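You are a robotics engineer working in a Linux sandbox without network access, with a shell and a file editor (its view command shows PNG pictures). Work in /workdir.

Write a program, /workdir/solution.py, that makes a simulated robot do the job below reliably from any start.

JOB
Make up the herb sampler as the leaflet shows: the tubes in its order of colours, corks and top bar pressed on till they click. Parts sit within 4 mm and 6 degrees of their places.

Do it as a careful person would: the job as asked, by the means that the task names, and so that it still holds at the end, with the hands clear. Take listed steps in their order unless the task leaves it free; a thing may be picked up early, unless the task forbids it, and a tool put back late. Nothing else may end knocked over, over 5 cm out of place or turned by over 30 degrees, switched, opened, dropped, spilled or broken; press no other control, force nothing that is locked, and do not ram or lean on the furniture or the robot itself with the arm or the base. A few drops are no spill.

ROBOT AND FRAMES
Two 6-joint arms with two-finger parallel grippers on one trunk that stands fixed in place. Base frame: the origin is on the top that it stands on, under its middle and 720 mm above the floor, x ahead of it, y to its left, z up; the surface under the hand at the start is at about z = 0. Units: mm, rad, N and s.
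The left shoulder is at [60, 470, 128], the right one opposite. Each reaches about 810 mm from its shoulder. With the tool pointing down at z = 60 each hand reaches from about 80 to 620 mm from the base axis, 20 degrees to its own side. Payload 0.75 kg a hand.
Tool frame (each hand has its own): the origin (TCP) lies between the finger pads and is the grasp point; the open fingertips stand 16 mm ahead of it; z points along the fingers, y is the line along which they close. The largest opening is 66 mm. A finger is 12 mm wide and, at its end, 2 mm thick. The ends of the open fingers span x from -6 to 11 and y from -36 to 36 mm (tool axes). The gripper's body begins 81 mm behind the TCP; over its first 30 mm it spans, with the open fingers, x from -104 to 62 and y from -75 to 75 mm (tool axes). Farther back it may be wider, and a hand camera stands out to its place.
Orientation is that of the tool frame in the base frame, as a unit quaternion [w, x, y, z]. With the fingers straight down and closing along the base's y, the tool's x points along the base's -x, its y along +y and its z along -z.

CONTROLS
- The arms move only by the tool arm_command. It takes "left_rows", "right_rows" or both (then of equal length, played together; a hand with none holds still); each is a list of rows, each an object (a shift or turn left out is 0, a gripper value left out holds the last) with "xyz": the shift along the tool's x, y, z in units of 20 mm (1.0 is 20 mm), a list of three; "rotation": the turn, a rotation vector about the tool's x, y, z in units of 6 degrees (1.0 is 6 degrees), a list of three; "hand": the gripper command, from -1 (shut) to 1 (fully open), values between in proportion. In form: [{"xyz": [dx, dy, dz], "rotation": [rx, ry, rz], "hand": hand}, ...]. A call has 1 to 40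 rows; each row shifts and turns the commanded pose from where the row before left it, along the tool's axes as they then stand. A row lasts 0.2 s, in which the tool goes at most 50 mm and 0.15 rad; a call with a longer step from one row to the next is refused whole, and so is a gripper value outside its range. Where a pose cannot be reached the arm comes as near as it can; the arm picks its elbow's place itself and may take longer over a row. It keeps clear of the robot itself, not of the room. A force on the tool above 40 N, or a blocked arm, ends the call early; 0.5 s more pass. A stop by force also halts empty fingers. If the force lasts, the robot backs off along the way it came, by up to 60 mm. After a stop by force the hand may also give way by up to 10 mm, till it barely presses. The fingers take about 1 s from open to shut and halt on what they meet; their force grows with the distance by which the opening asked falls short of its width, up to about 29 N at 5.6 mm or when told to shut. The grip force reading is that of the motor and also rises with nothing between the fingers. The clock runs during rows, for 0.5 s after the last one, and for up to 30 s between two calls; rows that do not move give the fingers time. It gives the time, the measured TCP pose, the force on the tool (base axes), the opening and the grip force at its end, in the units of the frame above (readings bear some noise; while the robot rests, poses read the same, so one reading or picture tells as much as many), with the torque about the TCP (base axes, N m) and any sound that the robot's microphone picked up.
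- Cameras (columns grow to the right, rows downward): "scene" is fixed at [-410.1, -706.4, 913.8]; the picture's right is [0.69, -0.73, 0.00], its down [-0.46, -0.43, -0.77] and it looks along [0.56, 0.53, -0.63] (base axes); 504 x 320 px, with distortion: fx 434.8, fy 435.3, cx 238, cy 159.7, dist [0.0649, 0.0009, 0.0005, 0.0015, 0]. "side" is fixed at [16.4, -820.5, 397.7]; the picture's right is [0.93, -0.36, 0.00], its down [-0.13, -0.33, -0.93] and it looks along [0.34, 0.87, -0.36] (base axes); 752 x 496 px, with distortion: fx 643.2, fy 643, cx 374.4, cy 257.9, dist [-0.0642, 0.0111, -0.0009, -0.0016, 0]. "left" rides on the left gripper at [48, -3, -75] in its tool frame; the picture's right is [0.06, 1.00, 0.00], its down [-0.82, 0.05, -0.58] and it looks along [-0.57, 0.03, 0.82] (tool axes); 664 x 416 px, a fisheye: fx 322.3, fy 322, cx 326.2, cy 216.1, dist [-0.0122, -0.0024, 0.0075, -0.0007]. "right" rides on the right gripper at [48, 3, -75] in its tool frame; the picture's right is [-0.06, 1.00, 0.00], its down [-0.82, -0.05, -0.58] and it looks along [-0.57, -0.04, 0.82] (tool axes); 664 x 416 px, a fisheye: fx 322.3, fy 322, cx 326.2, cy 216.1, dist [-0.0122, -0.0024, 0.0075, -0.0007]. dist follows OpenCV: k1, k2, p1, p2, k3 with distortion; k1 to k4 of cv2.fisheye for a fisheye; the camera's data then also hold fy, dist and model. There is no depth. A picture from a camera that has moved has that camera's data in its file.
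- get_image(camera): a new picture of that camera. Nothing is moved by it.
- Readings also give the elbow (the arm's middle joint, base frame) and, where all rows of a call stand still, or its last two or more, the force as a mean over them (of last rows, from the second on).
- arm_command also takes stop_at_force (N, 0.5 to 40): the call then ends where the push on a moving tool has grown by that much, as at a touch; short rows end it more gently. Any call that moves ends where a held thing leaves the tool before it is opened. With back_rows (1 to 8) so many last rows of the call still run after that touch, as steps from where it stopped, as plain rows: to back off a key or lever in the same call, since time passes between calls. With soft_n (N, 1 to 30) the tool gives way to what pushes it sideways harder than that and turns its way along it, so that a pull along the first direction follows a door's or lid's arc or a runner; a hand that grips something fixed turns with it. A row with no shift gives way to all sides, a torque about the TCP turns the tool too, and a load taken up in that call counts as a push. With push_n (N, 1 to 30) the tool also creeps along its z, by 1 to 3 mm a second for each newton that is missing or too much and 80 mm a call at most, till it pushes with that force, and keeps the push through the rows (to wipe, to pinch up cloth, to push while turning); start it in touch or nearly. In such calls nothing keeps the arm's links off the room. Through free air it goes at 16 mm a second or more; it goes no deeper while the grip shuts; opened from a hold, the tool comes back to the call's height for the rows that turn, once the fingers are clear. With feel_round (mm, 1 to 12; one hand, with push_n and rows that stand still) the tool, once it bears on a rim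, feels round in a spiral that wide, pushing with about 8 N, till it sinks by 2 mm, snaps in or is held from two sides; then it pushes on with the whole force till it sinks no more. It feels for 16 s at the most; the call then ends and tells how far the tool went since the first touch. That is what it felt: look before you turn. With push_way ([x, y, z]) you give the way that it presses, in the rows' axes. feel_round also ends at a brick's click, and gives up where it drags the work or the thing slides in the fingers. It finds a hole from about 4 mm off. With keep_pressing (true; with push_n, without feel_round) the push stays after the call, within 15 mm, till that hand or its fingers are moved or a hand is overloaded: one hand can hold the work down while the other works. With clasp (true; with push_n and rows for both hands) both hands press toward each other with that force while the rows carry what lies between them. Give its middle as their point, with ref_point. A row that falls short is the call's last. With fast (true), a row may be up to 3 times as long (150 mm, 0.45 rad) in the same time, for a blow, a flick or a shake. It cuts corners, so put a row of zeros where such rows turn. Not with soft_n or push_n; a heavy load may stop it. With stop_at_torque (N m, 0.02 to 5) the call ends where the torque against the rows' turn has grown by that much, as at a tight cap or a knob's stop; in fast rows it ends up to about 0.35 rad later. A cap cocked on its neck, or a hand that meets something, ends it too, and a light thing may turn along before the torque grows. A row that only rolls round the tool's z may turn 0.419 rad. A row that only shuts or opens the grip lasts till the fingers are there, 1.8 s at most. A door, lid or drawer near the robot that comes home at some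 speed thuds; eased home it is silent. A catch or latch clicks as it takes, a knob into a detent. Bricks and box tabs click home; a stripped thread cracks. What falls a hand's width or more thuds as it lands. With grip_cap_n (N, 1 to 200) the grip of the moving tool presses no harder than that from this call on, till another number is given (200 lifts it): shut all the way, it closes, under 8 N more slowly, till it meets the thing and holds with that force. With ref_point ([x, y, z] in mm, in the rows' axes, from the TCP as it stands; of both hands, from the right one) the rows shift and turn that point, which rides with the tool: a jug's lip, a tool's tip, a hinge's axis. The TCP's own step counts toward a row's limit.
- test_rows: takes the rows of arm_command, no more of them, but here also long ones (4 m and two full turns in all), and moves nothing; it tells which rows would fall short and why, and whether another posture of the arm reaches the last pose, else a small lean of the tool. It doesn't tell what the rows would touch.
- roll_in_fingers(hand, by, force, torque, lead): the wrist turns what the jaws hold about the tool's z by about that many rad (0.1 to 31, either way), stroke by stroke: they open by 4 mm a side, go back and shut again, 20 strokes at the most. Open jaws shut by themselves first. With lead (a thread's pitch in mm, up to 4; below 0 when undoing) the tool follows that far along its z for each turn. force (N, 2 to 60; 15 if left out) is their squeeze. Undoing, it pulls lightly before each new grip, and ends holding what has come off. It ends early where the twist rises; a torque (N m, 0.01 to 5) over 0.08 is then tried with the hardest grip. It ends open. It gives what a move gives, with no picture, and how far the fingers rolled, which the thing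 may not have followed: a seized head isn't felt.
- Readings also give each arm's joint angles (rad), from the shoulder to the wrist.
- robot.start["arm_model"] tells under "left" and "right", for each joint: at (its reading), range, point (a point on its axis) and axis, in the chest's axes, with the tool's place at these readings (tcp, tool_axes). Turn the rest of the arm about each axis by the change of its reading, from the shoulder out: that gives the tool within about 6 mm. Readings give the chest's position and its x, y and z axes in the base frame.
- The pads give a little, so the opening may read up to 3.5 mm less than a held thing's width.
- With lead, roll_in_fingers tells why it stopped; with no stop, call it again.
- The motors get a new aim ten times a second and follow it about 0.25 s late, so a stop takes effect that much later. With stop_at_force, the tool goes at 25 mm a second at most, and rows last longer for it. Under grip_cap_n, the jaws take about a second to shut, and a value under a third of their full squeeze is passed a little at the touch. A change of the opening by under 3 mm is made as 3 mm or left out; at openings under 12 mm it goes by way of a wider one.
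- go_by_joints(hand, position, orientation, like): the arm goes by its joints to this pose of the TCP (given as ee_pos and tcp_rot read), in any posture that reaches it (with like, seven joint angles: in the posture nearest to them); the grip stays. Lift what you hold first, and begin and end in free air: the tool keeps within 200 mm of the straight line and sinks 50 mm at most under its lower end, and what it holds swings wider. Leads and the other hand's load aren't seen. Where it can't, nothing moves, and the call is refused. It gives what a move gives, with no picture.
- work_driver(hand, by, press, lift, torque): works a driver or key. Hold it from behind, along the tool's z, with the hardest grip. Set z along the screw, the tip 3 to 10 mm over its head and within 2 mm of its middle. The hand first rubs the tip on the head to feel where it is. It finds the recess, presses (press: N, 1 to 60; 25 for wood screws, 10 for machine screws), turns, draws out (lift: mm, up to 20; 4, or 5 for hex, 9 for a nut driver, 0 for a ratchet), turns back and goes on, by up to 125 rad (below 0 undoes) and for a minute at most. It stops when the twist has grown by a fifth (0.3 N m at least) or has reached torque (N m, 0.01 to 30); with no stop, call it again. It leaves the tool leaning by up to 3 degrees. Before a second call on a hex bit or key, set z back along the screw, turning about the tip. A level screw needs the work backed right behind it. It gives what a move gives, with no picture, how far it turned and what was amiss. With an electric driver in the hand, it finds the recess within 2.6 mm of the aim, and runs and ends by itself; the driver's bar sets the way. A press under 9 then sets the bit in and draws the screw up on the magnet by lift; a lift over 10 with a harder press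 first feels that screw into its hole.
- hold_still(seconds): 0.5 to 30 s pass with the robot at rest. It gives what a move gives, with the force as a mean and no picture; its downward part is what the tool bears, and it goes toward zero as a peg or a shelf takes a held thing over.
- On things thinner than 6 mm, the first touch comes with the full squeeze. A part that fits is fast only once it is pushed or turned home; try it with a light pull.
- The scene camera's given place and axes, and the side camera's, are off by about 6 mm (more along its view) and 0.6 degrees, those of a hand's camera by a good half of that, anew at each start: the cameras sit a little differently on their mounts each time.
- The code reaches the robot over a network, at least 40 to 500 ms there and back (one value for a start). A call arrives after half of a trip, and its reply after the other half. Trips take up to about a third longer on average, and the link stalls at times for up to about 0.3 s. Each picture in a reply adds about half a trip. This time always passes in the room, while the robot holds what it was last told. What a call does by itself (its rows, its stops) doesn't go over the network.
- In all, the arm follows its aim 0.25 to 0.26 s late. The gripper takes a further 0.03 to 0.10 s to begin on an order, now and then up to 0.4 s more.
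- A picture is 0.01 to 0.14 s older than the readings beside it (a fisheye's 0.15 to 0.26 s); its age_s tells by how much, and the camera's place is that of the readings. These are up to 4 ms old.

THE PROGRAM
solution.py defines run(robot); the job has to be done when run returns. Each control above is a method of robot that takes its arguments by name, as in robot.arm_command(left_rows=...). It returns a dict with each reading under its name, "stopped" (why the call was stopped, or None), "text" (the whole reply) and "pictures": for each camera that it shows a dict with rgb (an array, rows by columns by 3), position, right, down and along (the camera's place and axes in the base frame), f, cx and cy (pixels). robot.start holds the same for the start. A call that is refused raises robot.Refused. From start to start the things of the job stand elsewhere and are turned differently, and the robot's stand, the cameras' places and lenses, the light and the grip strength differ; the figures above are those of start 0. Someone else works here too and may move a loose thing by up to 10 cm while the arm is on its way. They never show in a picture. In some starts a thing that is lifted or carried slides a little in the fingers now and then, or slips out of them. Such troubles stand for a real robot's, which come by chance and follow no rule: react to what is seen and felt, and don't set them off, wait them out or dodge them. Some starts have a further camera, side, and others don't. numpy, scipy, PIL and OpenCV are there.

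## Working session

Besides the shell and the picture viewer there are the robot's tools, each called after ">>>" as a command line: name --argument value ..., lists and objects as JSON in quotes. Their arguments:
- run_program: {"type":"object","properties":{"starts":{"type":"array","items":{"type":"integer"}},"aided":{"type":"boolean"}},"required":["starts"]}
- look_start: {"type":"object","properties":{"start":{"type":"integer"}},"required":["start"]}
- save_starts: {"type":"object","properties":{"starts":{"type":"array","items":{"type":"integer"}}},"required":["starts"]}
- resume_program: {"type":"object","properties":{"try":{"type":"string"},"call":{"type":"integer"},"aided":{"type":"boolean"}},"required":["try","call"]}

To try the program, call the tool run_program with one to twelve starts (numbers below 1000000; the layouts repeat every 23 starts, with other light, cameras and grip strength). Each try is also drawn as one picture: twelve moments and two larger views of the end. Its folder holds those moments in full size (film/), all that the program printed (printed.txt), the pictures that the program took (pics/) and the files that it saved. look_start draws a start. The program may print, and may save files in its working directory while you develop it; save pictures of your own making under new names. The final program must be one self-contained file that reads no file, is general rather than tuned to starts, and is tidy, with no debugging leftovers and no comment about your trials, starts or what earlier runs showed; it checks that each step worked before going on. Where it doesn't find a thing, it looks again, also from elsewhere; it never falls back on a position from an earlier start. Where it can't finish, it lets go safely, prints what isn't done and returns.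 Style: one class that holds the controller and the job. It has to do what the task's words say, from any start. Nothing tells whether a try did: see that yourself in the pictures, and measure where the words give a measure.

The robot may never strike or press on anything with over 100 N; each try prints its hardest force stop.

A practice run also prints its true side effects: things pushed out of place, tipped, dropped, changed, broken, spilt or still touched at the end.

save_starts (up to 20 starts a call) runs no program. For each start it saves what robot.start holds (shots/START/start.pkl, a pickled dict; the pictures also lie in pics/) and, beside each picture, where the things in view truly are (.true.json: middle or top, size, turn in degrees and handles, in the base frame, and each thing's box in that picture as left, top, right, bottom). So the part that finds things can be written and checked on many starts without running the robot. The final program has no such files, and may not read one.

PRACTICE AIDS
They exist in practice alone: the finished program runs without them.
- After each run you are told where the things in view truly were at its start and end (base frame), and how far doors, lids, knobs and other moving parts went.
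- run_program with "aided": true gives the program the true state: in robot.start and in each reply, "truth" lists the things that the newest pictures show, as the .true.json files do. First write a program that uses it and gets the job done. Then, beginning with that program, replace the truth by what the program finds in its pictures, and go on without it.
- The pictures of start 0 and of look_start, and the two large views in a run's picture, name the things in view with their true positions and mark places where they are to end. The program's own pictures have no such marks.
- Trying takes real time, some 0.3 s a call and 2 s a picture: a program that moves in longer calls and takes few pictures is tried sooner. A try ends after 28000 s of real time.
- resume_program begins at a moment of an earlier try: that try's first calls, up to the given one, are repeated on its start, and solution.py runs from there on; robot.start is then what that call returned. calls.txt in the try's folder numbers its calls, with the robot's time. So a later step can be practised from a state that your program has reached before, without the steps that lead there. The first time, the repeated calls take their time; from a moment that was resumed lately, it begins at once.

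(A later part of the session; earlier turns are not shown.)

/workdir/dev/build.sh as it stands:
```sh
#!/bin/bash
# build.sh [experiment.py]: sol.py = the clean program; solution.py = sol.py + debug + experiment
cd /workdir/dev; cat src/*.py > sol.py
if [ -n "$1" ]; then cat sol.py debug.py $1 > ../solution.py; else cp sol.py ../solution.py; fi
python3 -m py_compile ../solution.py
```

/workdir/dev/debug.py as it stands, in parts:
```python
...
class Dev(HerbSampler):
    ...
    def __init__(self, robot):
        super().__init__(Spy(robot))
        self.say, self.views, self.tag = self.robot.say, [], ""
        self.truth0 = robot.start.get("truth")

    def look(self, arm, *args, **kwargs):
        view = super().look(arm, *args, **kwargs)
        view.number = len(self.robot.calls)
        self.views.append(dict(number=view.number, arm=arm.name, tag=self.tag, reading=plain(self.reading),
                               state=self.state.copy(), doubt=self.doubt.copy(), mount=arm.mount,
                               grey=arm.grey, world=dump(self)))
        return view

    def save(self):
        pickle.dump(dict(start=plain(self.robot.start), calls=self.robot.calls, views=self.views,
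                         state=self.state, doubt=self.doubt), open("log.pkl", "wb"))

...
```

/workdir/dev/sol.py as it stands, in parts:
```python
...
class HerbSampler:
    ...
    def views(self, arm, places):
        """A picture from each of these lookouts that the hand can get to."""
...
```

```bash
cd /workdir/dev && cat src/e_see.py src/f_find.py
```

```text
    # ------------------------------------------------------------ seeing

    def mount(self, arm):
        step = self.state[arm.mounting].reshape(2, 3) @ arm.mount[:3, :3].T
        return nudge(arm.mount, step.ravel())

    def look(self, arm):
        """A picture from the arm's camera, taken at rest."""
        self.reading = self.robot.hold_still(seconds=0.5)
        picture = self.robot.get_image(camera=arm.name)["pictures"][arm.name]
        if arm.mount is None:
            axes = Rotation.from_matrix(np.c_[picture["right"], picture["down"], picture["along"]])
            arm.mount = inverse(self.read_pose(arm)) @ make_pose(picture["position"], axes.as_matrix())
        return self.make_view(arm, picture)

    def make_view(self, arm, picture):
        lens = SimpleNamespace(centre=np.array([picture["cx"], picture["cy"]]),
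                               focal=np.array([picture["f"], picture["fy"]]),
                               bend=np.r_[picture["dist"][3::-1], 1.0])
        rgb = np.asarray(picture["rgb"], np.float32)
        view = SimpleNamespace(arm=arm, lens=lens, q=self.joints(arm) - self.state[arm.offsets],
                               opening=self.opening(arm), rgb=rgb)
        view.smooth = cv2.GaussianBlur(np.sqrt(rgb / 255), (0, 0), 0.7)
        view.grain = max(0.008, 3.0 * float(np.median(abs(np.diff(view.smooth, axis=1)))))
        self.place(view)
        self.mask_fingers(view)
        self.balance(view)
        return view

    def balance(self, view):
        """Adds hue, saturation and lightness, measured against the grey of the table."""
        arm, soft = view.arm, cv2.GaussianBlur(view.rgb, (0, 0), 1.0) + 6
        spots = np.log(soft[::3, ::3][view.clear[::3, ::3] > 0])
        spots = spots[spots.sum(1) > np.percentile(spots.sum(1), 30)]
        casts, grey = spots - spots.mean(1, keepdims=True), np.full(3, 5.0) if arm.grey is None else arm.grey
        for radius in (0.25, 0.16, 0.08, 0.05) if arm.grey is None else (0.07, 0.05):
            near = spots[np.linalg.norm(casts - (grey - grey.mean()), axis=1) < radius]
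            grey = np.median(near, axis=0) if len(near) > 200 else grey
        arm.grey = grey if arm.grey is None else arm.grey
        red, green, blue = (soft / np.exp(grey)).astype(np.float32).transpose(2, 0, 1)
        view.light = np.maximum(np.maximum(red, green), blue)
        view.colour = np.dstack([red - (green + blue) / 2, 0.866 * (green - blue)]) / view.light[..., None]
        view.hue = np.degrees(np.arctan2(view.colour[..., 1], view.colour[..., 0]))
        view.saturation, view.glare = np.linalg.norm(view.colour, axis=2), soft[..., 0] > 250

    def place(self, view):
        """Sets where the picture was taken from, by the present calibration."""
        view.tool, view.jacobian = forward(view.arm, view.q + self.state[view.arm.offsets])
        view.pose = view.tool @ self.mount(view.arm)

    def mask_fingers(self, view):
        height, width = view.rgb.shape[:2]
        rows, columns = np.mgrid[:height, :width]
        clear = np.hypot(columns - view.lens.centre[0], rows - view.lens.centre[1]) < 1.02 * view.lens.focal[0]
        clear = clear.astype(np.float32)
        for side in (1, -1):
            corners = (FINGER_BORDER + (0, view.opening / 2, 0)) * (1, side, 1)
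            points = np.vstack([line(a, b, 8)[:, :3] for a, b in zip(corners, corners[1:])])
            pixels = pixels_of(view, apply(view.tool, points))
            pixels = np.vstack([pixels, (pixels[-1, 0], 2 * height), (pixels[0, 0], 2 * height)])
            cv2.fillPoly(clear, [pixels.round().astype(np.int32)], 0)
        clear[[0, -1]] = clear[:, [0, -1]] = 0
        view.clear = cv2.erode(clear, np.ones((7, 7), np.uint8))

    def learn(self, view, guess, found, link, extra):
        """Updates the calibration from a fit whose step from `guess` is link @ state + noise."""
        prior = link @ self.doubt @ link.T + extra
        gain = self.doubt @ link.T @ np.linalg.inv(prior)
        self.state = self.state + gain @ gap(found.pose, guess)
        self.place(view)
        return self.doubt - gain @ (prior - found.doubt) @ gain.T

    def link(self, view, guess, rides=False):
        """How a thing at `guess` would seem to move for an error in each calibrated value."""
        link = np.zeros((6, len(self.state)))
        link[:, view.arm.mounting] = -lever(view.pose[:3, 3], guess[:3, 3]) @ np.kron(np.eye(2), view.pose[:3, :3])
        if not rides:
            link[:, view.arm.offsets] = -lever(view.tool[:3, 3], guess[:3, 3]) @ view.jacobian
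        return link

    def calibrate_mount(self, view):
        """Finds how the camera sits on the hand, from the outline of the fingers."""
        outline = finger_outline(view.opening)
        points, _, normals = in_picture(view, view.tool, outline)
        shifts = np.mgrid[-9:10:1.5, -9:10:1.5, -16:17:2].reshape(3, -1).T
        pixels, grey = project(view.lens, points - shifts[:, None]), view.smooth.sum(2)
        contrast = sample(grey, pixels - 3 * normals) - sample(grey, pixels + 3 * normals)
        shift = shifts[np.clip(contrast, -0.4, 0.4).sum(1).argmax()]
        whole = SimpleNamespace(**{**vars(view), "clear": np.ones_like(view.clear)})
        link, extra = self.link(view, view.tool, rides=True), spread(0.3, 0.1, 0.3, 0.002, 0.002, 0.002)
        found = fit(whole, lambda eye: outline, view.tool, link @ self.doubt @ link.T + extra,
                    (4, 3, 2), start=shifted(view.tool, -view.pose[:3, :3] @ shift), noise=0.7)
        if found.share > 0.7:
            self.doubt = self.learn(view, view.tool, found, link, extra)
            self.mask_fingers(view)
        return found.share > 0.7

    def stand(self):
        """The stand's pose; its x points to the robot's left."""
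        return level_pose(*self.state[24:26], 0, self.state[26])

    def rods(self):
        """What may hide parts of the stand: the things in it, and those in the hands."""
        things = [(arm.load.kind, self.pose(arm) @ arm.load.held) for arm in (self.left, self.right) if arm.load]
        return [(*apply(pose, kind.balls[[0, -1], :3] * (1, 0, 1)), kind.shadow) for kind, pose in things + self.fitted()]

    def fitted(self):
        """Kind and pose of each part that has been put in its place."""
        seats = [(TUBE, x, HOLE_FLOOR) for x, tube in zip(HOLES, self.slots) if tube]
        seats += [(CORK, x, CORK_SEAT) for x, corked in zip(HOLES, self.corked) if corked]
        seats += [(BAR, 0, POST_TOP)] * self.bar_on
        return [(kind, self.stand() @ level_pose(x, 0, z)) for kind, x, z in seats]

    def track_stand(self, view, tries=3, near=None):
        """Fits the stand near where it is believed to be and learns from it; its pose, or None."""
        extra = spread(0.5, 0.5, 0.7, 0.0025, 0.0025, 0.002)
        self.doubt[24:, 24:] += spread(0.3, 0.3, 0.001)
        before, start, rods = self.state.copy(), near, self.rods()
        for final in (False, True):
            guess = self.stand()
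            link = self.link(view, guess)
            link[[0, 1, 5], 24:] = np.eye(3)
            prior = link @ self.doubt @ link.T + extra
            found = fit(view, stand_outline, guess, prior, (4, 3, 2), rods, start, noise=1.5)
            for attempt in range(0 if final else tries):
                if found.share > 0.8:
                    break
                step = (attempt > 0) * self.random.normal(size=6) * (6, 6, 5, 0.03, 0.03, 0.02)
                other = fit(view, stand_outline, guess, prior, (14, 10, 7, 4, 3, 2), rods,
                            nudge(guess if near is None else near, step), noise=1.5)
                found = other if other.hits > found.hits else found
            if found.share < 0.62 or found.hits < 40:
                self.state = before
                self.place(view)
                return None
            seen = inverse(view.pose) @ found.pose
            doubt = self.learn(view, guess, found, link, extra)
            start = view.pose @ seen
            if final or np.linalg.norm(gap(found.pose, guess) * [1, 1, 1, 150, 150, 150]) < 4:
                self.doubt = doubt
                return start

    def teak(self, view):
        """+1 where the picture shows the colour of teak, -1 where it does not, 0 where hidden."""
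        teak = (view.hue > 13) & (view.hue < 33 + 12 * view.glare) & (view.saturation > 0.28) & (view.light > 0.4)
        return (2 * teak.astype(np.float32) - 1) * view.clear

    def find_stand(self, view):
        """Searches the whole picture for the stand; its pose, or None."""
        points, pixels = top_view(view, STAND_TOP, *TABLE, 4)
        (length, width), rim = STAND_HALF, 14
        patches = [(0, 0, length + rim, width + rim, -0.7), (0, 0, length, width, 1), (0, 0, 120, 10, 0)]
        score, index, yaw = best_placing(sample(self.teak(view), pixels), patches,
                                         np.radians(np.arange(0, 180, 3)), 4)
        if score < 0.25:
            return None
        before = self.state.copy(), self.doubt.copy()
        yaw = self.state[26] + wrapped(2 * (yaw - self.state[26])) / 2
        if np.linalg.norm((np.r_[points[index][:2], yaw] - self.state[24:]) * (1, 1, 150)) > 45:
            self.state[24:] = *points[index][:2], yaw
            self.doubt[24:], self.doubt[:, 24:] = 0, 0
            self.doubt[24:, 24:] = spread(40, 40, 0.2)
        found = self.track_stand(view, 25, level_pose(*points[index][:2], 0, yaw))
        if found is None:
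            self.state, self.doubt = before
            self.place(view)
        return found

    # ------------------------------------------------------------ finding the loose parts

    def search(self, view, shape, guess, prior, tries, rods=(), enough=0.85):
        """The best of several fits that start at random within the prior."""
        best = fit(view, shape, guess, prior, (5, 3, 2), rods)
        for step in self.random.multivariate_normal(np.zeros(6), prior, tries):
            if best.share > enough:
                break
            other = fit(view, shape, guess, prior, (9, 6, 4, 3, 2), rods, nudge(guess, 0.7 * step))
            best = other if other.hits > best.hits else best
        return best

    def off_the_stand(self, view):
        """1 where the picture shows neither the fingers nor the stand and what it holds."""
        free = view.clear.copy()
        for pose, half, rounding in self.stand_solids():
            corners = np.mgrid[-1:2:2, -1:2:2, -1:2:2].reshape(3, -1).T * (half + (rounding + 2, rounding + 2, 1))
            for piece in np.linspace(-0.8, 0.8, 5):
                points = corners * (0.2, 1, 1) + (piece * corners[-1, 0], 0, 0)
                pixels = np.clip(pixels_of(view, apply(pose, points)), -2000, 2000).astype(np.int32)
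                cv2.fillConvexPoly(free, cv2.convexHull(pixels), 0)
        return free

    def stand_solids(self):
        stand = self.stand()
        solids = [(stand @ level_pose(0, 0, STAND_TOP / 2), np.r_[STAND_HALF, STAND_TOP / 2], 0.0)]
        solids += [(stand @ level_pose(x, 0, PEG_TOP / 2), PEG_TOP / 2 * UP, POST_RADIUS) for x in (-POST_X, POST_X)]
        return solids + [solid_of(*part) for part in self.fitted()]

    def sleeve_colour(self, view, feet, axis=UP, across=(-8, 0, 8), heights=(49, 64, 79)):
        """The colours on the near side of the sleeves of tubes with their feet at these points."""
        side = unit(np.cross(axis, view.pose[:3, 3] - feet))
        near = np.cross(side, axis)
        spots = [feet + z * axis + y * side + np.sqrt(max(0, SLEEVE_RADIUS ** 2 - y * y)) * near
                 for z in heights for y in across]
        return np.array([sample(view.colour * view.free[..., None], pixels_of(view, spot)) for spot in spots])

    def find_tubes(self, view):
        """The upright tubes that this picture shows outside the stand."""
        view.free = self.off_the_stand(view)
        feet = top_view(view, TRAY_FLOOR, *TABLE, 3)[0]
        inside = self.sleeve_colour(view, feet)
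        hue = unit(inside.mean(0))
        around = self.sleeve_colour(view, feet, across=(-18, 18), heights=(64,))
        herb = sample(view.colour, pixels_of(view, feet + HERB_TOP * UP))
        score = np.sort((inside * hue).sum(-1), 0)[2:7].mean(0)
        score = np.minimum(score, 0.6 * score + (herb * hue).sum(-1)) - np.maximum((around * hue).sum(-1), 0).mean(0)
        tubes = []
        for index in peaks(cv2.GaussianBlur(score, (0, 0), 0.8), 7, 0.1, 16):
            found = self.search(view, tube_outline, make_pose(feet[index]),
                                spread(5, 5, 4, 0.01, 0.01, 0.001), 8, self.rods())
            colour = np.median(self.sleeve_colour(view, found.pose[None, :3, 3])[:, 0], axis=0)
            if found.share > 0.74 and found.hits > 30 and np.linalg.norm(colour) > 0.18:
                tubes.append(SimpleNamespace(kind=TUBE, colour=colour, **vars(found)))
        return tubes

    def cork_colour(self, view):
        """+1 where the picture shows the colour of cork, -1 where it does not, 0 where hidden."""
        pale = (abs(view.hue - 40) < 12) & (view.saturation > 0.2) & (view.saturation < 0.6) & (view.light > 0.5)
        glaring = view.glare & (abs(view.hue - 50) < 20) & (view.saturation > 0.06)
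        return (2 * (pale | glaring).astype(np.float32) - 1) * self.off_the_stand(view)

    def fit_cork(self, view, spot, doubt):
        """Tries every way in which a cork can rest near `spot`, and returns the best fit."""
        fits = []
        for tilt in CORK_TILTS:
            lying = 1 < tilt < 2
            for toward in np.radians(np.arange(0, 360, 20) if lying else np.zeros(5)):
                guess = resting(CORK, spot, TRAY_FLOOR / 2, tilt, toward)
                prior = play(guess, make_pose(middle_of(CORK, guess)), doubt, doubt, 4, 0.03, 0.03, 0.3 if lying else 0.001)
                start = shifted(guess, self.random.normal(size=3) * (0 if lying else 2))
                fits.append(fit(view, cork_outline, guess, prior, (7, 5, 3, 2), self.rods(), start))
        return max(fits, key=lambda found: found.share * min(found.hits, 40))

    def find_corks(self, view):
        """The corks that this picture shows outside the stand."""
        points, pixels = top_view(view, 15, *TABLE, 2)
        radius = np.hypot(*np.mgrid[-12:13, -12:13]) * 2
        disc, rim = radius < 9.5, abs(radius - 22) < 2
        score = cv2.filter2D(sample(self.cork_colour(view), pixels), -1, disc / disc.sum() - rim / rim.sum())
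        corks = []
        score *= np.linalg.norm(points - view.pose[:3, 3], axis=2) < 420
        score *= distance_to(points + 25 * UP, [*self.fixtures.values()]) > 10
        for index in peaks(cv2.GaussianBlur(score, (0, 0), 1.5), 11, 1.1, 10):
            found = self.fit_cork(view, points[index], 3)
            if found.share > 0.76 and found.hits > 30:
                corks.append(SimpleNamespace(kind=CORK, **vars(found)))
        return corks

    def find_bars(self, view):
        """The top bar, if this picture shows it on the table."""
        points, pixels = top_view(view, BAR_HEIGHT, *TABLE, 3)
        (length, width), rim = BAR_HALF, 18
        patches = [(0, 0, length + 24, width + rim, -0.8), (0, 0, length + 3, width + 7, 0), (0, 0, length, width - 3, 1)]
        score, index, yaw = best_placing(sample(self.teak(view) * self.off_the_stand(view), pixels), patches,
                                         np.radians(np.arange(0, 180, 2)), 3)
        found = self.search(view, bar_outline, level_pose(*points[index][:2], 0, yaw),
                            spread(8, 8, 4, 0.02, 0.02, 0.04), 15, self.rods())
        return [SimpleNamespace(kind=BAR, **vars(found))] if score > 0.7 and found.share > 0.75 and found.hits > 50 else []

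    def plate_side(self, view):
        """+1 or -1 for the side, along the stand's y, that bears the label plate; 0 if that is unclear."""
        side = np.sign(apply(inverse(self.stand()), view.pose[:3, 3])[1])
        face = apply(self.stand(), [(x, side * STAND_HALF[1], z) for x in range(-90, 91, 6) for z in (17, 21, 25)])
        pixels, outward = pixels_of(view, face), side * self.stand()[:3, 1]
        seen = (sample(view.clear, pixels) > 0.9) & (unit(view.pose[:3, 3] - face) @ outward > 0.25)
        teak = np.mean(sample(self.teak(view), pixels[seen])) if seen.sum() > 40 else 0
        return -side * np.sign(teak) * (abs(teak) > 0.4)

    def read_leaflet(self, view, tubes):
        """The tubes in the order of the leaflet's finished picture, from its left; None if unseen."""
        maps, spots, free = [], [], self.off_the_stand(view)
        for tube in tubes:
            off = np.degrees(wrapped(np.radians(view.hue) - heading(tube.colour)))
            shows = np.clip(view.saturation, 0, 0.6) * np.exp(-(off / 16) ** 4) * free
            shows = cv2.GaussianBlur(shows.astype(np.float32), (0, 0), 2.0)
            maps.append(cv2.dilate(shows, np.ones((3, 3))))
            spots += [index[::-1] for index in peaks(cv2.GaussianBlur(shows, (0, 0), 2.5), 11, 0.12, 25)]
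        best, order = 0.24, None
        for ends in product(*(on_level(view, np.reshape(spots, (-1, 2)), z) for z in LEAFLET_ROW[:, 2])):
            if 70 < np.linalg.norm(ends[0] - ends[1]) < 105 and unit(ends[0] - ends[1])[1] > 0.7:
                row = pixels_of(view, np.linspace(*ends, 6))
                table = np.transpose([sample(shows, row) for shows in maps])
                match = linear_sum_assignment(np.log(table + 0.01), maximize=True)
                score = (table[match].min() + table[match].mean()) / 2
                if table[match].min() > 0.12 and score > best:
                    best, order, found = score, [tubes[k] for k in match[1]], np.array(ends)
        if order:
            axes = turn((heading(found[0] - found[1]) - heading(LEAFLET_ROW[0] - LEAFLET_ROW[1])) * UP)
            sheet = make_pose((found - LEAFLET_ROW @ axes.T).mean(0), axes @ turn((0, -LEAFLET_SLOPE, 0)))
            half = np.array([LEAFLET_LENGTH / 2, LEAFLET_WIDTH / 2, 30])
            self.fixtures["leaflet"] = sheet @ make_pose(half * (1, 0, -1)), half, 0.0
        return order

    def note(self, view, kind):
        """Adds the parts of this kind that the picture shows to those known."""
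        finder = self.find_tubes if kind is TUBE else self.find_corks if kind is CORK else self.find_bars
        for part in sorted(finder(view), key=lambda part: part.share):
            same = [known for known in self.loose(kind) if kind is BAR
                    or np.linalg.norm(middle_of(kind, known.pose) - middle_of(kind, part.pose)) < 22
                    or kind is TUBE and hue_gap(known.colour, part.colour) < 0.14]
            self.forget(*same)
            self.parts.append(part)

    def loose(self, kind):
        return [part for part in self.parts if part.kind is kind]

    def forget(self, *parts):
        self.parts = [known for known in self.parts if all(known is not part for part in parts)]

    def locate(self, view, part):
        """Measures a part anew from close by; False if it is not there."""
        middle = middle_of(part.kind, part.pose)
        if part.kind is CORK:
            found = self.fit_cork(view, middle, 5)
        else:
            lying = self.long_way(part) is not None
            prior = play(part.pose, make_pose(middle), 5, 5, 4, 0.012, 0.012, 0.04 if lying else 0.001)
            found = self.search(view, part.kind.outline, part.pose, prior, 25, self.rods())
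        if found.share < 0.7 or found.hits < 25:
            return False
        part.pose = found.pose
        return True

    def check_load(self, view):
        """Measures how the part sits in the fingers, allowing for more play if it has slid."""
        part = view.arm.load
        guess, pads = view.tool @ part.held, view.tool @ make_pose(PAD)
        best = None
        for slack in (1, 4):
            prior = play(guess, pads, 1.5 * slack, 0.6, 2 * slack, 0.015, 0.03 * slack, 0.015)
            found = self.search(view, part.kind.outline, guess, prior, 6 * slack, enough=0.8)
            best = found if best is None or found.hits > best.hits + 4 else best
            if best.share > 0.8:
                break
        if best.share > 0.55:
            part.held = inverse(view.tool) @ best.pose
        return best
```

```bash
cd /workdir/dev && cat src/g_plan.py src/h_job.py src/z_end.py; cat off.py
```

```text
    # ------------------------------------------------------------ planning

    def other(self, arm):
        return self.right if arm is self.left else self.left

    def solids(self, without=None):
        """All that stands on the table."""
        solids = [(level_pose(*POLE[0], 0), 900 * UP, POLE[1]), *self.fixtures.values(), *self.stand_solids()]
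        return solids + [solid_of(part.kind, part.pose) for part in self.parts if part is not without]

    def route(self, arm, start, goal, balls, solids):
        """The corners of the shortest of some ways over and in front of things that keeps clear; or None."""
        ends, front = np.array([start[:3, 3], goal[:3, 3]]), self.stand()[:3, 1]
        tight = room([start, goal], balls, solids) - 1.5

        def clear(corners, margin):
            poses = np.array([pose for leg in zip(corners, corners[1:]) for pose in trace(arm, *leg, 9, False)])
            need = np.minimum(margin, (tight + 0.1 * np.linalg.norm(poses[:, None, :3, 3] - ends, axis=2)).min(1))
            return (room(poses, balls, solids) > need).all() and follow(arm, poses, wrist=0.25)

        def ways_out(pose, margin):
            ways, home = [[pose]], unit((arm.points[1] - pose[:3, 3]) * (1, 1, 0))
            for up, out in product((0, 40, 90, 140), (0 * front, 70 * front, 130 * front, 90 * home + 30 * UP)):
                way = [pose] + [shifted(pose, up * UP)] * (up > 0) + [shifted(pose, up * UP + out)] * int(out.any())
                ways += [way] if len(way) > 1 and clear(way, margin) else []
            return ways

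        def length(pair):
            way = pair[0] + pair[1][::-1]
            return sum(np.linalg.norm(gap(*leg)[:3]) + 25 for leg in zip(way, way[1:]))

        if clear([start, goal], 15):
            return [goal]
        for margin in (15, 10, 6):
            for out, into in sorted(product(ways_out(start, margin), ways_out(goal, margin)), key=length):
                if clear([out[-1], into[-1]], margin):
                    return out[1:] + into[::-1]
        return None

    def travel(self, arm, goal, opening=None):
        """Goes to a pose without touching anything, with the hand or with what it holds."""
        balls, load = hand_balls(max(self.opening(arm), opening or 0)), arm.load
        if load:
            balls = np.vstack([balls, np.c_[apply(load.held, load.kind.balls[:, :3]), load.kind.balls[:, 3]]])
        other_hand = self.pose(self.other(arm)) @ make_pose((-20, 0, -115)), np.array([85, 76, 130]), 0.0
        corners = self.route(arm, self.pose(arm), goal, balls, self.solids() + [other_hand])
        if corners is None:
            raise NoWay(f"the {arm.name} arm finds no free way to {goal[:3, 3].round()}")
        self.move(arm, *corners, opening=opening)

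    def choose(self, arm, tools, opening, solids, rise, steepest):
        """Cost and index of the best tool pose that can be reached, left along the tool and risen from."""
        chains = [[tool, backed(tool, 25), backed(tool, 50), shifted(tool, rise * UP)] for tool in tools]
        fair = [k for k, tool in enumerate(tools) if abs(lean_of(tool)) < steepest and abs(twist(arm, tool)) < 1.9
                and max(stretch(arm, pose) for pose in chains[k]) < WRIST_REACH - 6]
        options = []
        for k, space in zip(fair, room([chains[k] for k in fair], hand_balls(opening), solids).min(1) if fair else ()):
            cost = ((lean_of(tools[k]) - 0.2) / 0.25) ** 2 + (twist(arm, tools[k]) / 0.8) ** 2
            cost += 60 * abs(tools[k][2, 1]) + max(0, 12 - space) ** 2 / 6 + max(0, stretch(arm, chains[k][-1]) - 550) / 20
            options += [(cost, k)] if space > 2 else []
        for cost, k in sorted(options):
            if follow(arm, chains[k], wrist=0.35):
                return cost, k
        return None

    def grip(self, part, facing, lean, roll=0.0):
        """The tool pose that takes hold of a part, and how the part then sits in the tool."""
        point, axes = apply(part.pose, part.kind.grip * UP), tool_axes(facing, lean)
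        tips = hand_balls(0)[:2]
        floor = TRAY_FLOOR if part.kind is CORK and tilt_of(part.pose) < 2.6 else 2.0
        point[2] = max(point[2], floor - ((tips[:, :3] - PAD) @ axes[2] - tips[:, 3]).min() + 14 * abs(roll))
        held = inverse(make_pose(point - axes @ PAD, axes)) @ part.pose
        if part.kind is not BAR:
            held = held @ level_pose(0, 0, 0, heading(held[1, :3]) - np.pi / 2)
        axes = tool_axes(facing, lean, roll)
        return make_pose(point - axes @ PAD, axes), held

    def long_way(self, part):
        """The heading across which a part has to be gripped; None if any will do."""
        axis = part.pose[:3, 0 if part.kind is BAR else 2]
        return heading(axis) if abs(axis[2]) < 0.8 else None

    def plan(self, part, targets, rise, steepest):
        """The best arm and grip with which to take a part to one of the target poses, or None."""
        plans, solids, kind, along = [], self.solids(part), part.kind, self.long_way(part)
        for arm, lean in product((self.left, self.right), LEANS):
            ahead = heading(part.pose[:3, 3] - arm.points[1])
            groups = [ahead + np.radians(np.arange(-90, 91, 15))] if along is None else [[along], [along + np.pi]]
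            for facings in groups:
                ways = list(product(facings, [lean], [0.0] if along is None else ROLLS))
                tools, helds = zip(*(self.grip(part, *way) for way in ways))
                end = self.choose(arm, [target @ inverse(helds[0]) for target in targets],
                                  kind.width + LET_GO, solids, rise, steepest)
                start = end and self.choose(arm, tools, kind.width + TAKE, solids, LIFT, 1.0)
                if start:
                    way = ways[start[1]]
                    plans.append(SimpleNamespace(cost=start[0] + end[0], arm=arm, way=way, stops=(
                        backed(tools[start[1]], 50), shifted(targets[end[1]] @ inverse(helds[0]), rise * UP))))
        for plan in sorted(plans, key=lambda plan: plan.cost)[:4]:
            if all(self.route(plan.arm, lookout(plan.arm, PARKING), stop, hand_balls(kind.width), solids) for stop in plan.stops):
                return plan
        return None

    def free_spots(self):
        """Places on the table in front of the stand with room around them, those between the arms first."""
        grid = np.mgrid[170:301:15, -330:331:30, 10:11].reshape(3, -1).T.astype(float)
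        grid = grid[distance_to(grid, self.solids()) > 48]
        spots = []
        for spot in sorted(grid, key=lambda spot: np.linalg.norm(spot - (220, -20, 0))):
            spots += [spot] if all(np.linalg.norm(spot - taken) > 55 for taken in spots) else []
        return spots

    def plan_stopover(self, part, targets, rise, steepest):
        """A plan to set a part down so that it can go on from there, and the poses to set it in."""
        def at(pose):
            return SimpleNamespace(kind=part.kind, pose=pose)

        def standing(spot):
            return spins(resting(part.kind, spot, 0)) if part.kind is CORK else []

        spots = self.free_spots()
        for spot in spots if part.kind is CORK else ():
            plan = self.plan(part, standing(spot), LIFT, 0.95)
            if plan and self.plan(at(standing(spot)[0]), targets, rise, steepest):
                return plan, standing(spot)
        for spot in sorted(spots, key=lambda spot: np.linalg.norm(spot - part.pose[:3, 3]))[:4]:
            for toward in np.radians(np.arange(0, 360, 30)):
                poses = spins(resting(part.kind, spot, 0, CORK_TILTS[2], toward), 2)
                plan = self.plan(part, poses, LIFT, 0.95)
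                if plan and (self.plan(at(poses[0]), targets, rise, steepest)
                             or self.plan(at(poses[0]), standing(spot), LIFT, 0.95)):
                    return plan, poses
        return None, None

    # ------------------------------------------------------------ looking round

    def park(self, arm):
        if arm.side * self.pose(arm)[1, 3] < 300 or self.pose(arm)[2, 3] < 190:
            self.travel(arm, lookout(arm, PARKING))

    def views(self, arm, places):
        """A picture from each of these lookouts that the hand can get to."""
        for place in places:
            self.park(self.other(arm))
            try:
                self.travel(arm, lookout(arm, place), None if arm.load else FULL_OPENING)
            except NoWay:
                continue
            view = self.look(arm)
            if arm.mount_fits < 2 and not arm.load:
                arm.mount_fits += self.calibrate_mount(view)
            yield view

    def survey_stand(self, arm):
        """Sees the stand from several sides, which calibrates the arm and shows the label plate."""
        seen = 0
        for view in self.views(arm, STAND_VIEWS):
            if seen and self.track_stand(view) is not None or self.find_stand(view) is not None:
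                seen += 1
                self.plate += 0 if self.colours else self.plate_side(view)
            if seen >= 3 and arm.mount_fits and self.plate:
                return
        if not seen or not self.plate:
            raise Trouble("the stand and its label plate are not to be seen")

    def survey(self, kind, enough, near=None):
        """Looks for parts of a kind, first around `near`, until there are enough."""
        first = self.right if kind is CORK else self.left
        places = list(product((first, self.other(first)), TABLE_VIEWS))
        if near is not None:
            places.sort(key=lambda place: np.linalg.norm(apply(lookout(*place), 200 * UP)[:2] - near[:2]))
        for arm, place in places:
            if enough():
                return
            for view in self.views(arm, [place]):
                self.note(view, kind)

    def survey_leaflet(self):
        """Learns the order of colours."""
        self.survey(TUBE, lambda: len(self.loose(TUBE)) >= 6)
        tubes = sorted(self.loose(TUBE), key=lambda tube: -tube.share)[:6]
        if len(tubes) < 6:
            raise Trouble(f"only {len(tubes)} tubes are to be seen")
        for arm in (self.left, self.right):
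            for view in self.views(arm, LEAFLET_VIEWS):
                self.note(view, BAR)
                order = self.read_leaflet(view, tubes)
                if order:
                    self.colours = [tube.colour for tube in order]
                    return
        raise Trouble("the leaflet cannot be read")

    def observe(self, arm):
        """Measures the stand and the held part in one picture."""
        view, before = self.look(arm), self.stand()
        if self.track_stand(view) is None and self.find_stand(view) is None:
            raise Trouble("the stand is not where it was")
        if np.linalg.norm(gap(self.stand(), before) * [1, 1, 1, 150, 150, 150]) > 12:
            raise Trouble("the stand has moved")
        if arm.load:
            self.check_load(view)
        return view

    # ------------------------------------------------------------ handling

    def take(self, part, plan):
        """Picks a part up; False if a close look shows that the plan no longer suits."""
        arm, kind, (facing, lean, roll) = plan.arm, part.kind, plan.way
        self.park(self.other(arm))
        self.travel(arm, backed(self.grip(part, *plan.way)[0], 50), kind.width + TAKE)
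        before, along = part.pose, self.long_way(part)
        if not self.locate(self.look(arm), part):
            self.forget(part)
            self.lost = before[:3, 3]
            return False
        if np.linalg.norm(middle_of(kind, part.pose) - middle_of(kind, before)) > 10 or abs(tilt_of(part.pose) - tilt_of(before)) > 0.2:
            return False
        turned = 0 if along is None else wrapped(self.long_way(part) - along)
        if abs(turned) > 0.2:
            return False
        tool, held = self.grip(part, facing + turned, lean, roll)
        self.move(arm, backed(tool, 30), tool, speed=14)
        self.move_exactly(arm, tool)
        part.held = shifted(held, apply(inverse(self.pose(arm)), tool[:3, 3]) * (1, 0, 1))
        self.set_opening(arm, 0)
        if abs(self.opening(arm) - kind.width) > 3.5:
            self.set_opening(arm, kind.width + TAKE)
            self.move(arm, backed(tool, 50), speed=14, free=False)
            raise Trouble(f"the fingers missed the {kind.name}")
        self.forget(part)
        arm.load = part
        self.move(arm, shifted(tool, LIFT * UP), speed=10, free=False)
        return True

    def carry(self, arm, targets, rise, steepest):
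        """Brings the held part to `rise` over the best of the target poses, and tells which that is."""
        tools, opening = [target @ inverse(arm.load.held) for target in targets], arm.load.kind.width + LET_GO
        self.park(self.other(arm))
        left = list(range(len(tools)))
        for _ in range(4):
            choice = self.choose(arm, [tools[k] for k in left], opening, self.solids(), rise, steepest)
            if choice is None:
                break
            index = left.pop(choice[1])
            try:
                self.travel(arm, shifted(tools[index], rise * UP))
                return index
            except NoWay:
                continue
        raise NoWay(f"the {arm.load.kind.name} cannot be brought to its place")

    def let_go(self, arm):
        self.move(arm, self.pose(arm), free=False)
        self.set_opening(arm, self.opening(arm) + LET_GO)
        arm.load = None
        self.move(arm, backed(self.pose(arm), 50), speed=12, free=False)

    def set_down(self, arm, poses):
        """Sets the held part on the table, in one of these poses."""
        part = arm.load
        pose = poses[self.carry(arm, poses, LIFT, 0.95)]
        self.check_load(self.look(arm))
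        self.move(arm, shifted(pose, 7 * UP) @ inverse(part.held), speed=12)
        self.lower(arm, 24)
        part.pose = pose
        self.parts.append(part)
        self.let_go(arm)

    def candidates(self, kind, place):
        """The loose parts that would do; for a tube, `place` is its number in the order of colours."""
        if kind is TUBE:
            return [tube for tube in self.loose(TUBE)
                    if np.argmin([hue_gap(tube.colour, colour) for colour in self.colours]) == place]
        return sorted(self.loose(kind), key=lambda part: (tilt_of(part.pose) > 0.5, -part.pose[1, 3]))

    def bring(self, kind, seats, rise, steepest, place=None):
        """Brings a part over one of these poses in the stand; returns the arm and that pose."""
        for _ in range(14):
            targets = [self.stand() @ seat for seat in seats]
            for arm in (self.left, self.right):
                if arm.load:
                    return arm, seats[self.carry(arm, targets, rise, steepest)]
            self.survey(kind, lambda: self.candidates(kind, place), self.lost)
            self.lost = None
            for part in self.candidates(kind, place):
                plan, stopover = self.plan(part, targets, rise, steepest), None
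                if plan is None:
                    plan, stopover = self.plan_stopover(part, targets, rise, steepest)
                if plan:
                    if self.take(part, plan) and stopover:
                        self.set_down(plan.arm, stopover)
                    break
            else:
                break
        raise Trouble(f"no {kind.name} can be brought to its place")

    def over(self, arm, seat, height, offset=(0, 0)):
        """The tool pose that holds the load so high over its seat in the stand."""
        return self.stand() @ shifted(seat, (*offset, height)) @ inverse(arm.load.held)

    def height_over(self, arm, seat):
        return (self.pose(arm) @ arm.load.held)[2, 3] - seat[2, 3]

    def insert(self, arm, seat, depth):
        """Finds the mouth that lies `depth` over the seat and starts the held part into it."""
        for offset in ((0, 0), (0, 0), (2.5, 0), (-2.5, 0), (0, 2.5), (0, -2.5)):
            for height in (depth + 10, depth + 4):
                self.observe(arm)
                self.move(arm, self.over(arm, seat, height, offset), speed=8)
            self.move_exactly(arm, self.over(arm, seat, depth + 3, offset))
            self.move(arm, self.over(arm, seat, depth - 12, offset), speed=3, free=False)
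            if self.height_over(arm, seat) < depth - 4.5:
                return
            self.move(arm, self.over(arm, seat, depth + 14), speed=8, free=False)
        raise Trouble(f"the {arm.load.kind.name} does not go in")

    def measure(self, view, kind, seat, *sigmas):
        """The step from its seat to where a part is seen in the stand; None if it is not seen."""
        guess = self.stand() @ seat
        found = self.search(view, kind.outline, guess, spread(*sigmas), 15, enough=0.75)
        return gap(found.pose, guess) if found.share > 0.55 and found.hits > 20 else None

    # ------------------------------------------------------------ the steps

    def put_tube(self, place, slot):
        arm, seat = self.bring(TUBE, spins(level_pose(HOLES[slot], 0, HOLE_FLOOR)), 52, 0.8, place)
        self.insert(arm, seat, STAND_TOP - HOLE_FLOOR)
        self.move(arm, self.over(arm, seat, -5), speed=5, free=False)
        if self.height_over(arm, seat) > 8:
            self.move(arm, self.over(arm, seat, 52), speed=8, free=False)
            raise Trouble("the tube sticks in its hole")
        self.slots[slot] = True
        self.let_go(arm)
        self.measure(self.observe(arm), TUBE, seat, 1.5, 1.5, 3, 0.02, 0.02, 0.001)

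    def put_cork(self, slot):
        arm, seat = self.bring(CORK, spins(level_pose(HOLES[slot], 0, CORK_SEAT)), 30, 0.48)
        self.insert(arm, seat, PLUG_LENGTH)
        clicked = any(self.press(arm, force) for force in (10, 16, 22, 28, 28))
        self.corked[slot] = True
        self.let_go(arm)
        self.measure(self.observe(arm), CORK, seat, 2, 2, 4, 0.05, 0.05, 0.001)

    def recover(self):
        """After a mishap: takes the arms in hand again and sees what they still hold."""
        for arm in (self.left, self.right):
            self.anchor(arm)
            if arm.load and self.opening(arm) < arm.load.kind.width - 7:
                self.lost, arm.load = self.pose(arm)[:3, 3], None

    def persist(self, step, *arguments):
        for attempt in range(6):
            try:
                return step(*arguments)
            except Trouble:
                if attempt == 5:
                    raise
                self.recover()

    def run(self):
        self.recover()
        self.survey_stand(self.left)
        self.survey_leaflet()
        slots = range(6) if self.plate < 0 else range(5, -1, -1)
        for group in ((0, 1, 2), (3, 4, 5)):
            for place in sorted(group, key=slots.__getitem__):
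                self.persist(self.put_tube, place, slots[place])
        self.survey_stand(self.right)
        self.survey(CORK, lambda: len(self.loose(CORK)) >= 6)
        for slot in (2, 1, 0, 3, 4, 5):
            self.persist(self.put_cork, slot)
        self.park(self.left)
        self.park(self.right)

def run(robot):
    HerbSampler(robot).run()
import os
os.environ['OMP_NUM_THREADS']=os.environ['OPENBLAS_NUM_THREADS']='1'
"""offline access to the pictures of a run"""
import pickle,glob,os,json,copy
from sol import *
cv2.setNumThreads(0)
from mont import mont
import truth
exec(open('/workdir/dev/debug.py').read())
class Fake:
    class Refused(Exception): pass
class Run:
        s.path=path if os.path.isdir(path) else '/workdir/runs/'+path
        s.L=pickle.load(open(s.path+'/log.pkl','rb'));s.seed=int(s.path.rstrip('/').split('start')[-1])
        files=sorted((f for f in glob.glob(s.path+'/pics/*.png') if not os.path.basename(f).startswith('000_')),key=lambda f:int(os.path.basename(f).split('_')[0]))
        gi=[i for i,c in enumerate(s.L['calls']) if c[0]=='get_image']
        s.files=dict(zip(gi,files[len(files)-len(gi):]));s.views=s.L['views']
        r=Fake();r.start=s.L['start'];s.H=HerbSampler(r)
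    def view(s,k,final=False):
        e=s.views[k];H=s.H;arm=getattr(H,e['arm']);i=max(j for j in s.files if j<e['number'])
        H.reading=e['reading'];src=s.L if final else e
        H.state=src['state'].copy();H.doubt=src['doubt'].copy();arm.mount=e['mount'] if 'mount' in e else e['mounts'][0];arm.grey=e['grey'];restore(H,e['world'])
        pic=dict(s.L['calls'][i][2]['pictures'][e['arm']]);pic['rgb']=cv2.imread(s.files[i])[...,::-1]
        v=H.make_view(arm,pic);v.tag=e['tag'];v.truth=s.L['calls'][i][2].get('truth');v.number=e['number'];v.file=s.files[i];return v
    def find(s,word): return [k for k,e in enumerate(s.views) if word in e['tag']]
    def at(s,number): return [k for k,e in enumerate(s.views) if e['number']==number][0]
def image(v,scale=1):
    im=np.ascontiguousarray(v.rgb[...,::-1].astype(np.uint8))
    return cv2.resize(im,None,fx=scale,fy=scale,interpolation=cv2.INTER_CUBIC) if scale!=1 else im
def dots(im,px,scale=1,col=(255,0,255),r=1):
    for p in np.atleast_2d(px):
        if np.isfinite(p).all() and abs(p).max()<5000: cv2.circle(im,tuple((((p+.5)*scale-.5)*16).round().astype(int).tolist()),int(r*16),col,-1,cv2.LINE_AA,4)
def outline(im,v,pose,shape,scale=1,col=(255,0,255),r=1):
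    o=shape(apply(inverse(pose),v.pose[:3,3]));dots(im,pixels_of(v,apply(pose,o[:,:3])),scale,col,r)
def crop(im,c,half,scale=1):
    c=(np.array(c)*scale).astype(int);h=(np.array(half)*scale*np.ones(2)).astype(int)
    p=cv2.copyMakeBorder(im,4000//4,4000//4,4000//4,4000//4,cv2.BORDER_CONSTANT);c=np.clip(c,-1000+h,np.array(im.shape[1::-1])+1000-h)+1000
    return p[c[1]-h[1]:c[1]+h[1],c[0]-h[0]:c[0]+h[0]].copy()
def label(im,text): cv2.putText(im,text,(3,13),0,.42,(0,0,0),3);cv2.putText(im,text,(3,13),0,.42,(0,255,255),1);return im
def start_view(s,name):
    r=Fake();r.start=truth.start(s);H=HerbSampler(r);arm=getattr(H,name);r.get_image=lambda camera:r.start;r.hold_still=lambda seconds:r.start
    return H,H.look(arm)
def true_in(s,name): return json.load(open(f'/workdir/shots/{s}/pics/000_{name}.true.json'))['things']

def replay(path):
    """views in order with a calibration that is redone by the present code"""
    R=Run(path);r=Fake();r.start=R.L['start'];H=HerbSampler(r)
    for e in R.views:
        arm=getattr(H,e['arm']);i=max(j for j in R.files if j<e['number']);H.reading=e['reading']
        if arm.mount is None: arm.mount=e['mount'] if 'mount' in e else e['mounts'][0]
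        pic=dict(R.L['calls'][i][2]['pictures'][e['arm']]);pic['rgb']=cv2.imread(R.files[i])[...,::-1]
        v=H.make_view(arm,pic);v.tag=e['tag'];v.seed=R.seed;v.number=e['number'];yield H,v

def views_of(path,*tags):
    """views with the final offline calibration"""
    st=pickle.load(open(path+'/recal.pkl','rb'))
    for H,v in replay(path):
        if v.tag.startswith(tags):
            H.state,H.doubt=st[0].copy(),st[1].copy();H.place(v);H.mask_fingers(v);yield H,v
def nearest(seed,word,p):
    ts=[t for t in truth.things(seed) if word in t['name']]
    if not ts: return None,np.full(3,999.)
    t=min(ts,key=lambda t:np.linalg.norm(t['centre']-p));return t,p-t['centre']
RUNS=sorted(glob.glob('/workdir/runs/00[79]*'))
def pmap(f,xs):
    from multiprocessing import Pool
    with Pool(2) as P: return P.map(f,xs)
```

```bash
cd /workdir/dev && python3 - <<'E'
s=open('debug.py').read()
s=s.replace("views=self.views","views=self.shots").replace("self.say, self.views, self.tag","self.say, self.shots, self.tag").replace("self.views.append","self.shots.append")
open('debug.py','w').write(s)
E
grep -n "shots\|self.views" debug.py; ./build.sh none.py; cat none.py
```

```text
133:        self.say, self.shots, self.tag = self.robot.say, [], ""
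139:        self.shots.append(dict(number=view.number, arm=arm.name, tag=self.tag, reading=plain(self.reading),
145:        pickle.dump(dict(start=plain(self.robot.start), calls=self.robot.calls, views=self.shots,
```

>>> run_program --starts '[3,9]'

```text
start 3: the program ran to its end; ended at 193 s after 126 calls; force stops 0; side effects: tube basil is still touched; picture: runs/011_start3/film.png
truly, at the start (base frame, mm): teak tube stand middle [334.0, 14.0, 73.0], turned -87.0 degrees; moringa tube middle [350.0, 377.0, 61.0], turned -90.0 degrees; roselle tube middle [290.0, 377.0, 61.0], turned -90.0 degrees; lemongrass tube middle [350.0, 261.0, 61.0], turned -90.0 degrees; blue pea tube middle [290.0, 319.0, 61.0], turned -90.0 degrees; turmeric tube middle [290.0, 261.0, 61.0], turned -90.0 degrees; basil tube middle [350.0, 319.0, 61.0], turned -90.0 degrees; cork middle [294.0, -189.0, 18.0], turned 22.0 degrees; cork middle [340.0, -263.0, 18.0], turned -68.0 degrees; cork middle [313.0, -329.0, 18.0], turned -135.0 degrees; cork middle [365.0, -197.0, 18.0], turned 89.0 degrees; cork middle [408.0, -281.0, 12.0], turned 60.0 degrees; cork middle [378.0, -354.0, 13.0], turned -22.0 degrees; top bar middle [441.0, 43.0, 8.0], turned -89.0 degrees; small parts board middle [333.0, -252.0, 3.0], turned -91.0 degrees; filling block middle [320.0, 319.0, 13.0], turned -90.0 degrees
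truly, at the end (base frame, mm): teak tube stand middle [334.0, 14.0, 73.0], turned -87.0 degrees; moringa tube middle [327.0, 120.0, 65.0], turned -144.0 degrees; roselle tube middle [331.0, 78.0, 65.0], turned -125.0 degrees; lemongrass tube middle [333.0, 35.0, 65.0], turned -111.0 degrees; blue pea tube middle [288.0, 320.0, 61.0], turned -89.0 degrees; turmeric tube middle [289.0, 262.0, 61.0], turned -89.0 degrees; basil tube middle [340.0, -90.0, 117.0], turned -119.0 degrees; cork middle [294.0, -189.0, 18.0], turned 22.0 degrees; cork middle [340.0, -263.0, 18.0], turned -68.0 degrees; cork middle [313.0, -329.0, 18.0], turned -135.0 degrees; cork middle [365.0, -197.0, 18.0], turned 89.0 degrees; cork middle [408.0, -281.0, 12.0], turned 60.0 degrees; cork middle [378.0, -354.0, 13.0], turned -22.0 degrees; top bar middle [441.0, 43.0, 8.0], turned -89.0 degrees; small parts board middle [333.0, -252.0, 3.0], turned -91.0 degrees; sampler leaflet middle [589.0, -36.0, 133.0], turned -88.0 degrees
<run_path>.Trouble: the stand is not where it was

start 9: the program ran to its end; ended at 198 s after 117 calls; force stops 0; side effects: tube basil is still touched; picture: runs/011_start9/film.png
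truly, at the start (base frame, mm): teak tube stand middle [330.0, 68.0, 73.0], turned -81.0 degrees; moringa tube middle [338.0, 438.0, 61.0], turned -54.0 degrees; roselle tube middle [289.0, 403.0, 61.0], turned -54.0 degrees; lemongrass tube middle [405.0, 344.0, 61.0], turned -54.0 degrees; blue pea tube middle [323.0, 356.0, 61.0], turned -54.0 degrees; turmeric tube middle [356.0, 309.0, 61.0], turned -54.0 degrees; basil tube middle [371.0, 391.0, 61.0], turned -54.0 degrees; cork middle [285.0, -154.0, 18.0], turned 99.0 degrees; cork middle [322.0, -206.0, 18.0], turned 17.0 degrees; cork middle [323.0, -266.0, 18.0], turned 36.0 degrees; cork middle [344.0, -145.0, 18.0], turned 99.0 degrees; cork middle [372.0, -185.0, 18.0], turned 177.0 degrees; cork middle [374.0, -253.0, 18.0], turned 31.0 degrees; top bar middle [446.0, 51.0, 8.0], turned -90.0 degrees; filling block middle [347.0, 374.0, 13.0], turned -54.0 degrees; small parts board middle [323.0, -205.0, 3.0], turned -81.0 degrees
truly, at the end (base frame, mm): teak tube stand middle [330.0, 68.0, 73.0], turned -81.0 degrees; moringa tube middle [314.0, 172.0, 65.0], turned -114.0 degrees; roselle tube middle [320.0, 131.0, 65.0], turned -89.0 degrees; lemongrass tube middle [327.0, 89.0, 65.0], turned -85.0 degrees; blue pea tube middle [323.0, 356.0, 61.0], turned -54.0 degrees; turmeric tube middle [356.0, 309.0, 61.0], turned -54.0 degrees; basil tube middle [346.0, -34.0, 118.0], turned -106.0 degrees; cork middle [285.0, -154.0, 18.0], turned 99.0 degrees; cork middle [322.0, -206.0, 18.0], turned 17.0 degrees; cork middle [323.0, -266.0, 18.0], turned 36.0 degrees; cork middle [344.0, -145.0, 18.0], turned 99.0 degrees; cork middle [372.0, -185.0, 18.0], turned 177.0 degrees; cork middle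 [374.0, -253.0, 18.0], turned 31.0 degrees; top bar middle [446.0, 51.0, 8.0], turned -90.0 degrees; small parts board middle [323.0, -205.0, 3.0], turned -81.0 degrees; tea towel middle [347.0, -429.0, 15.0], its own corners [[223.0, -391.0, 1.0], [210.0, -513.0, 1.0], [485.0, -526.0, 1.0], [499.0, -384.0, 1.0]], 44% lying open
<run_path>.Trouble: the stand is not where it was
```

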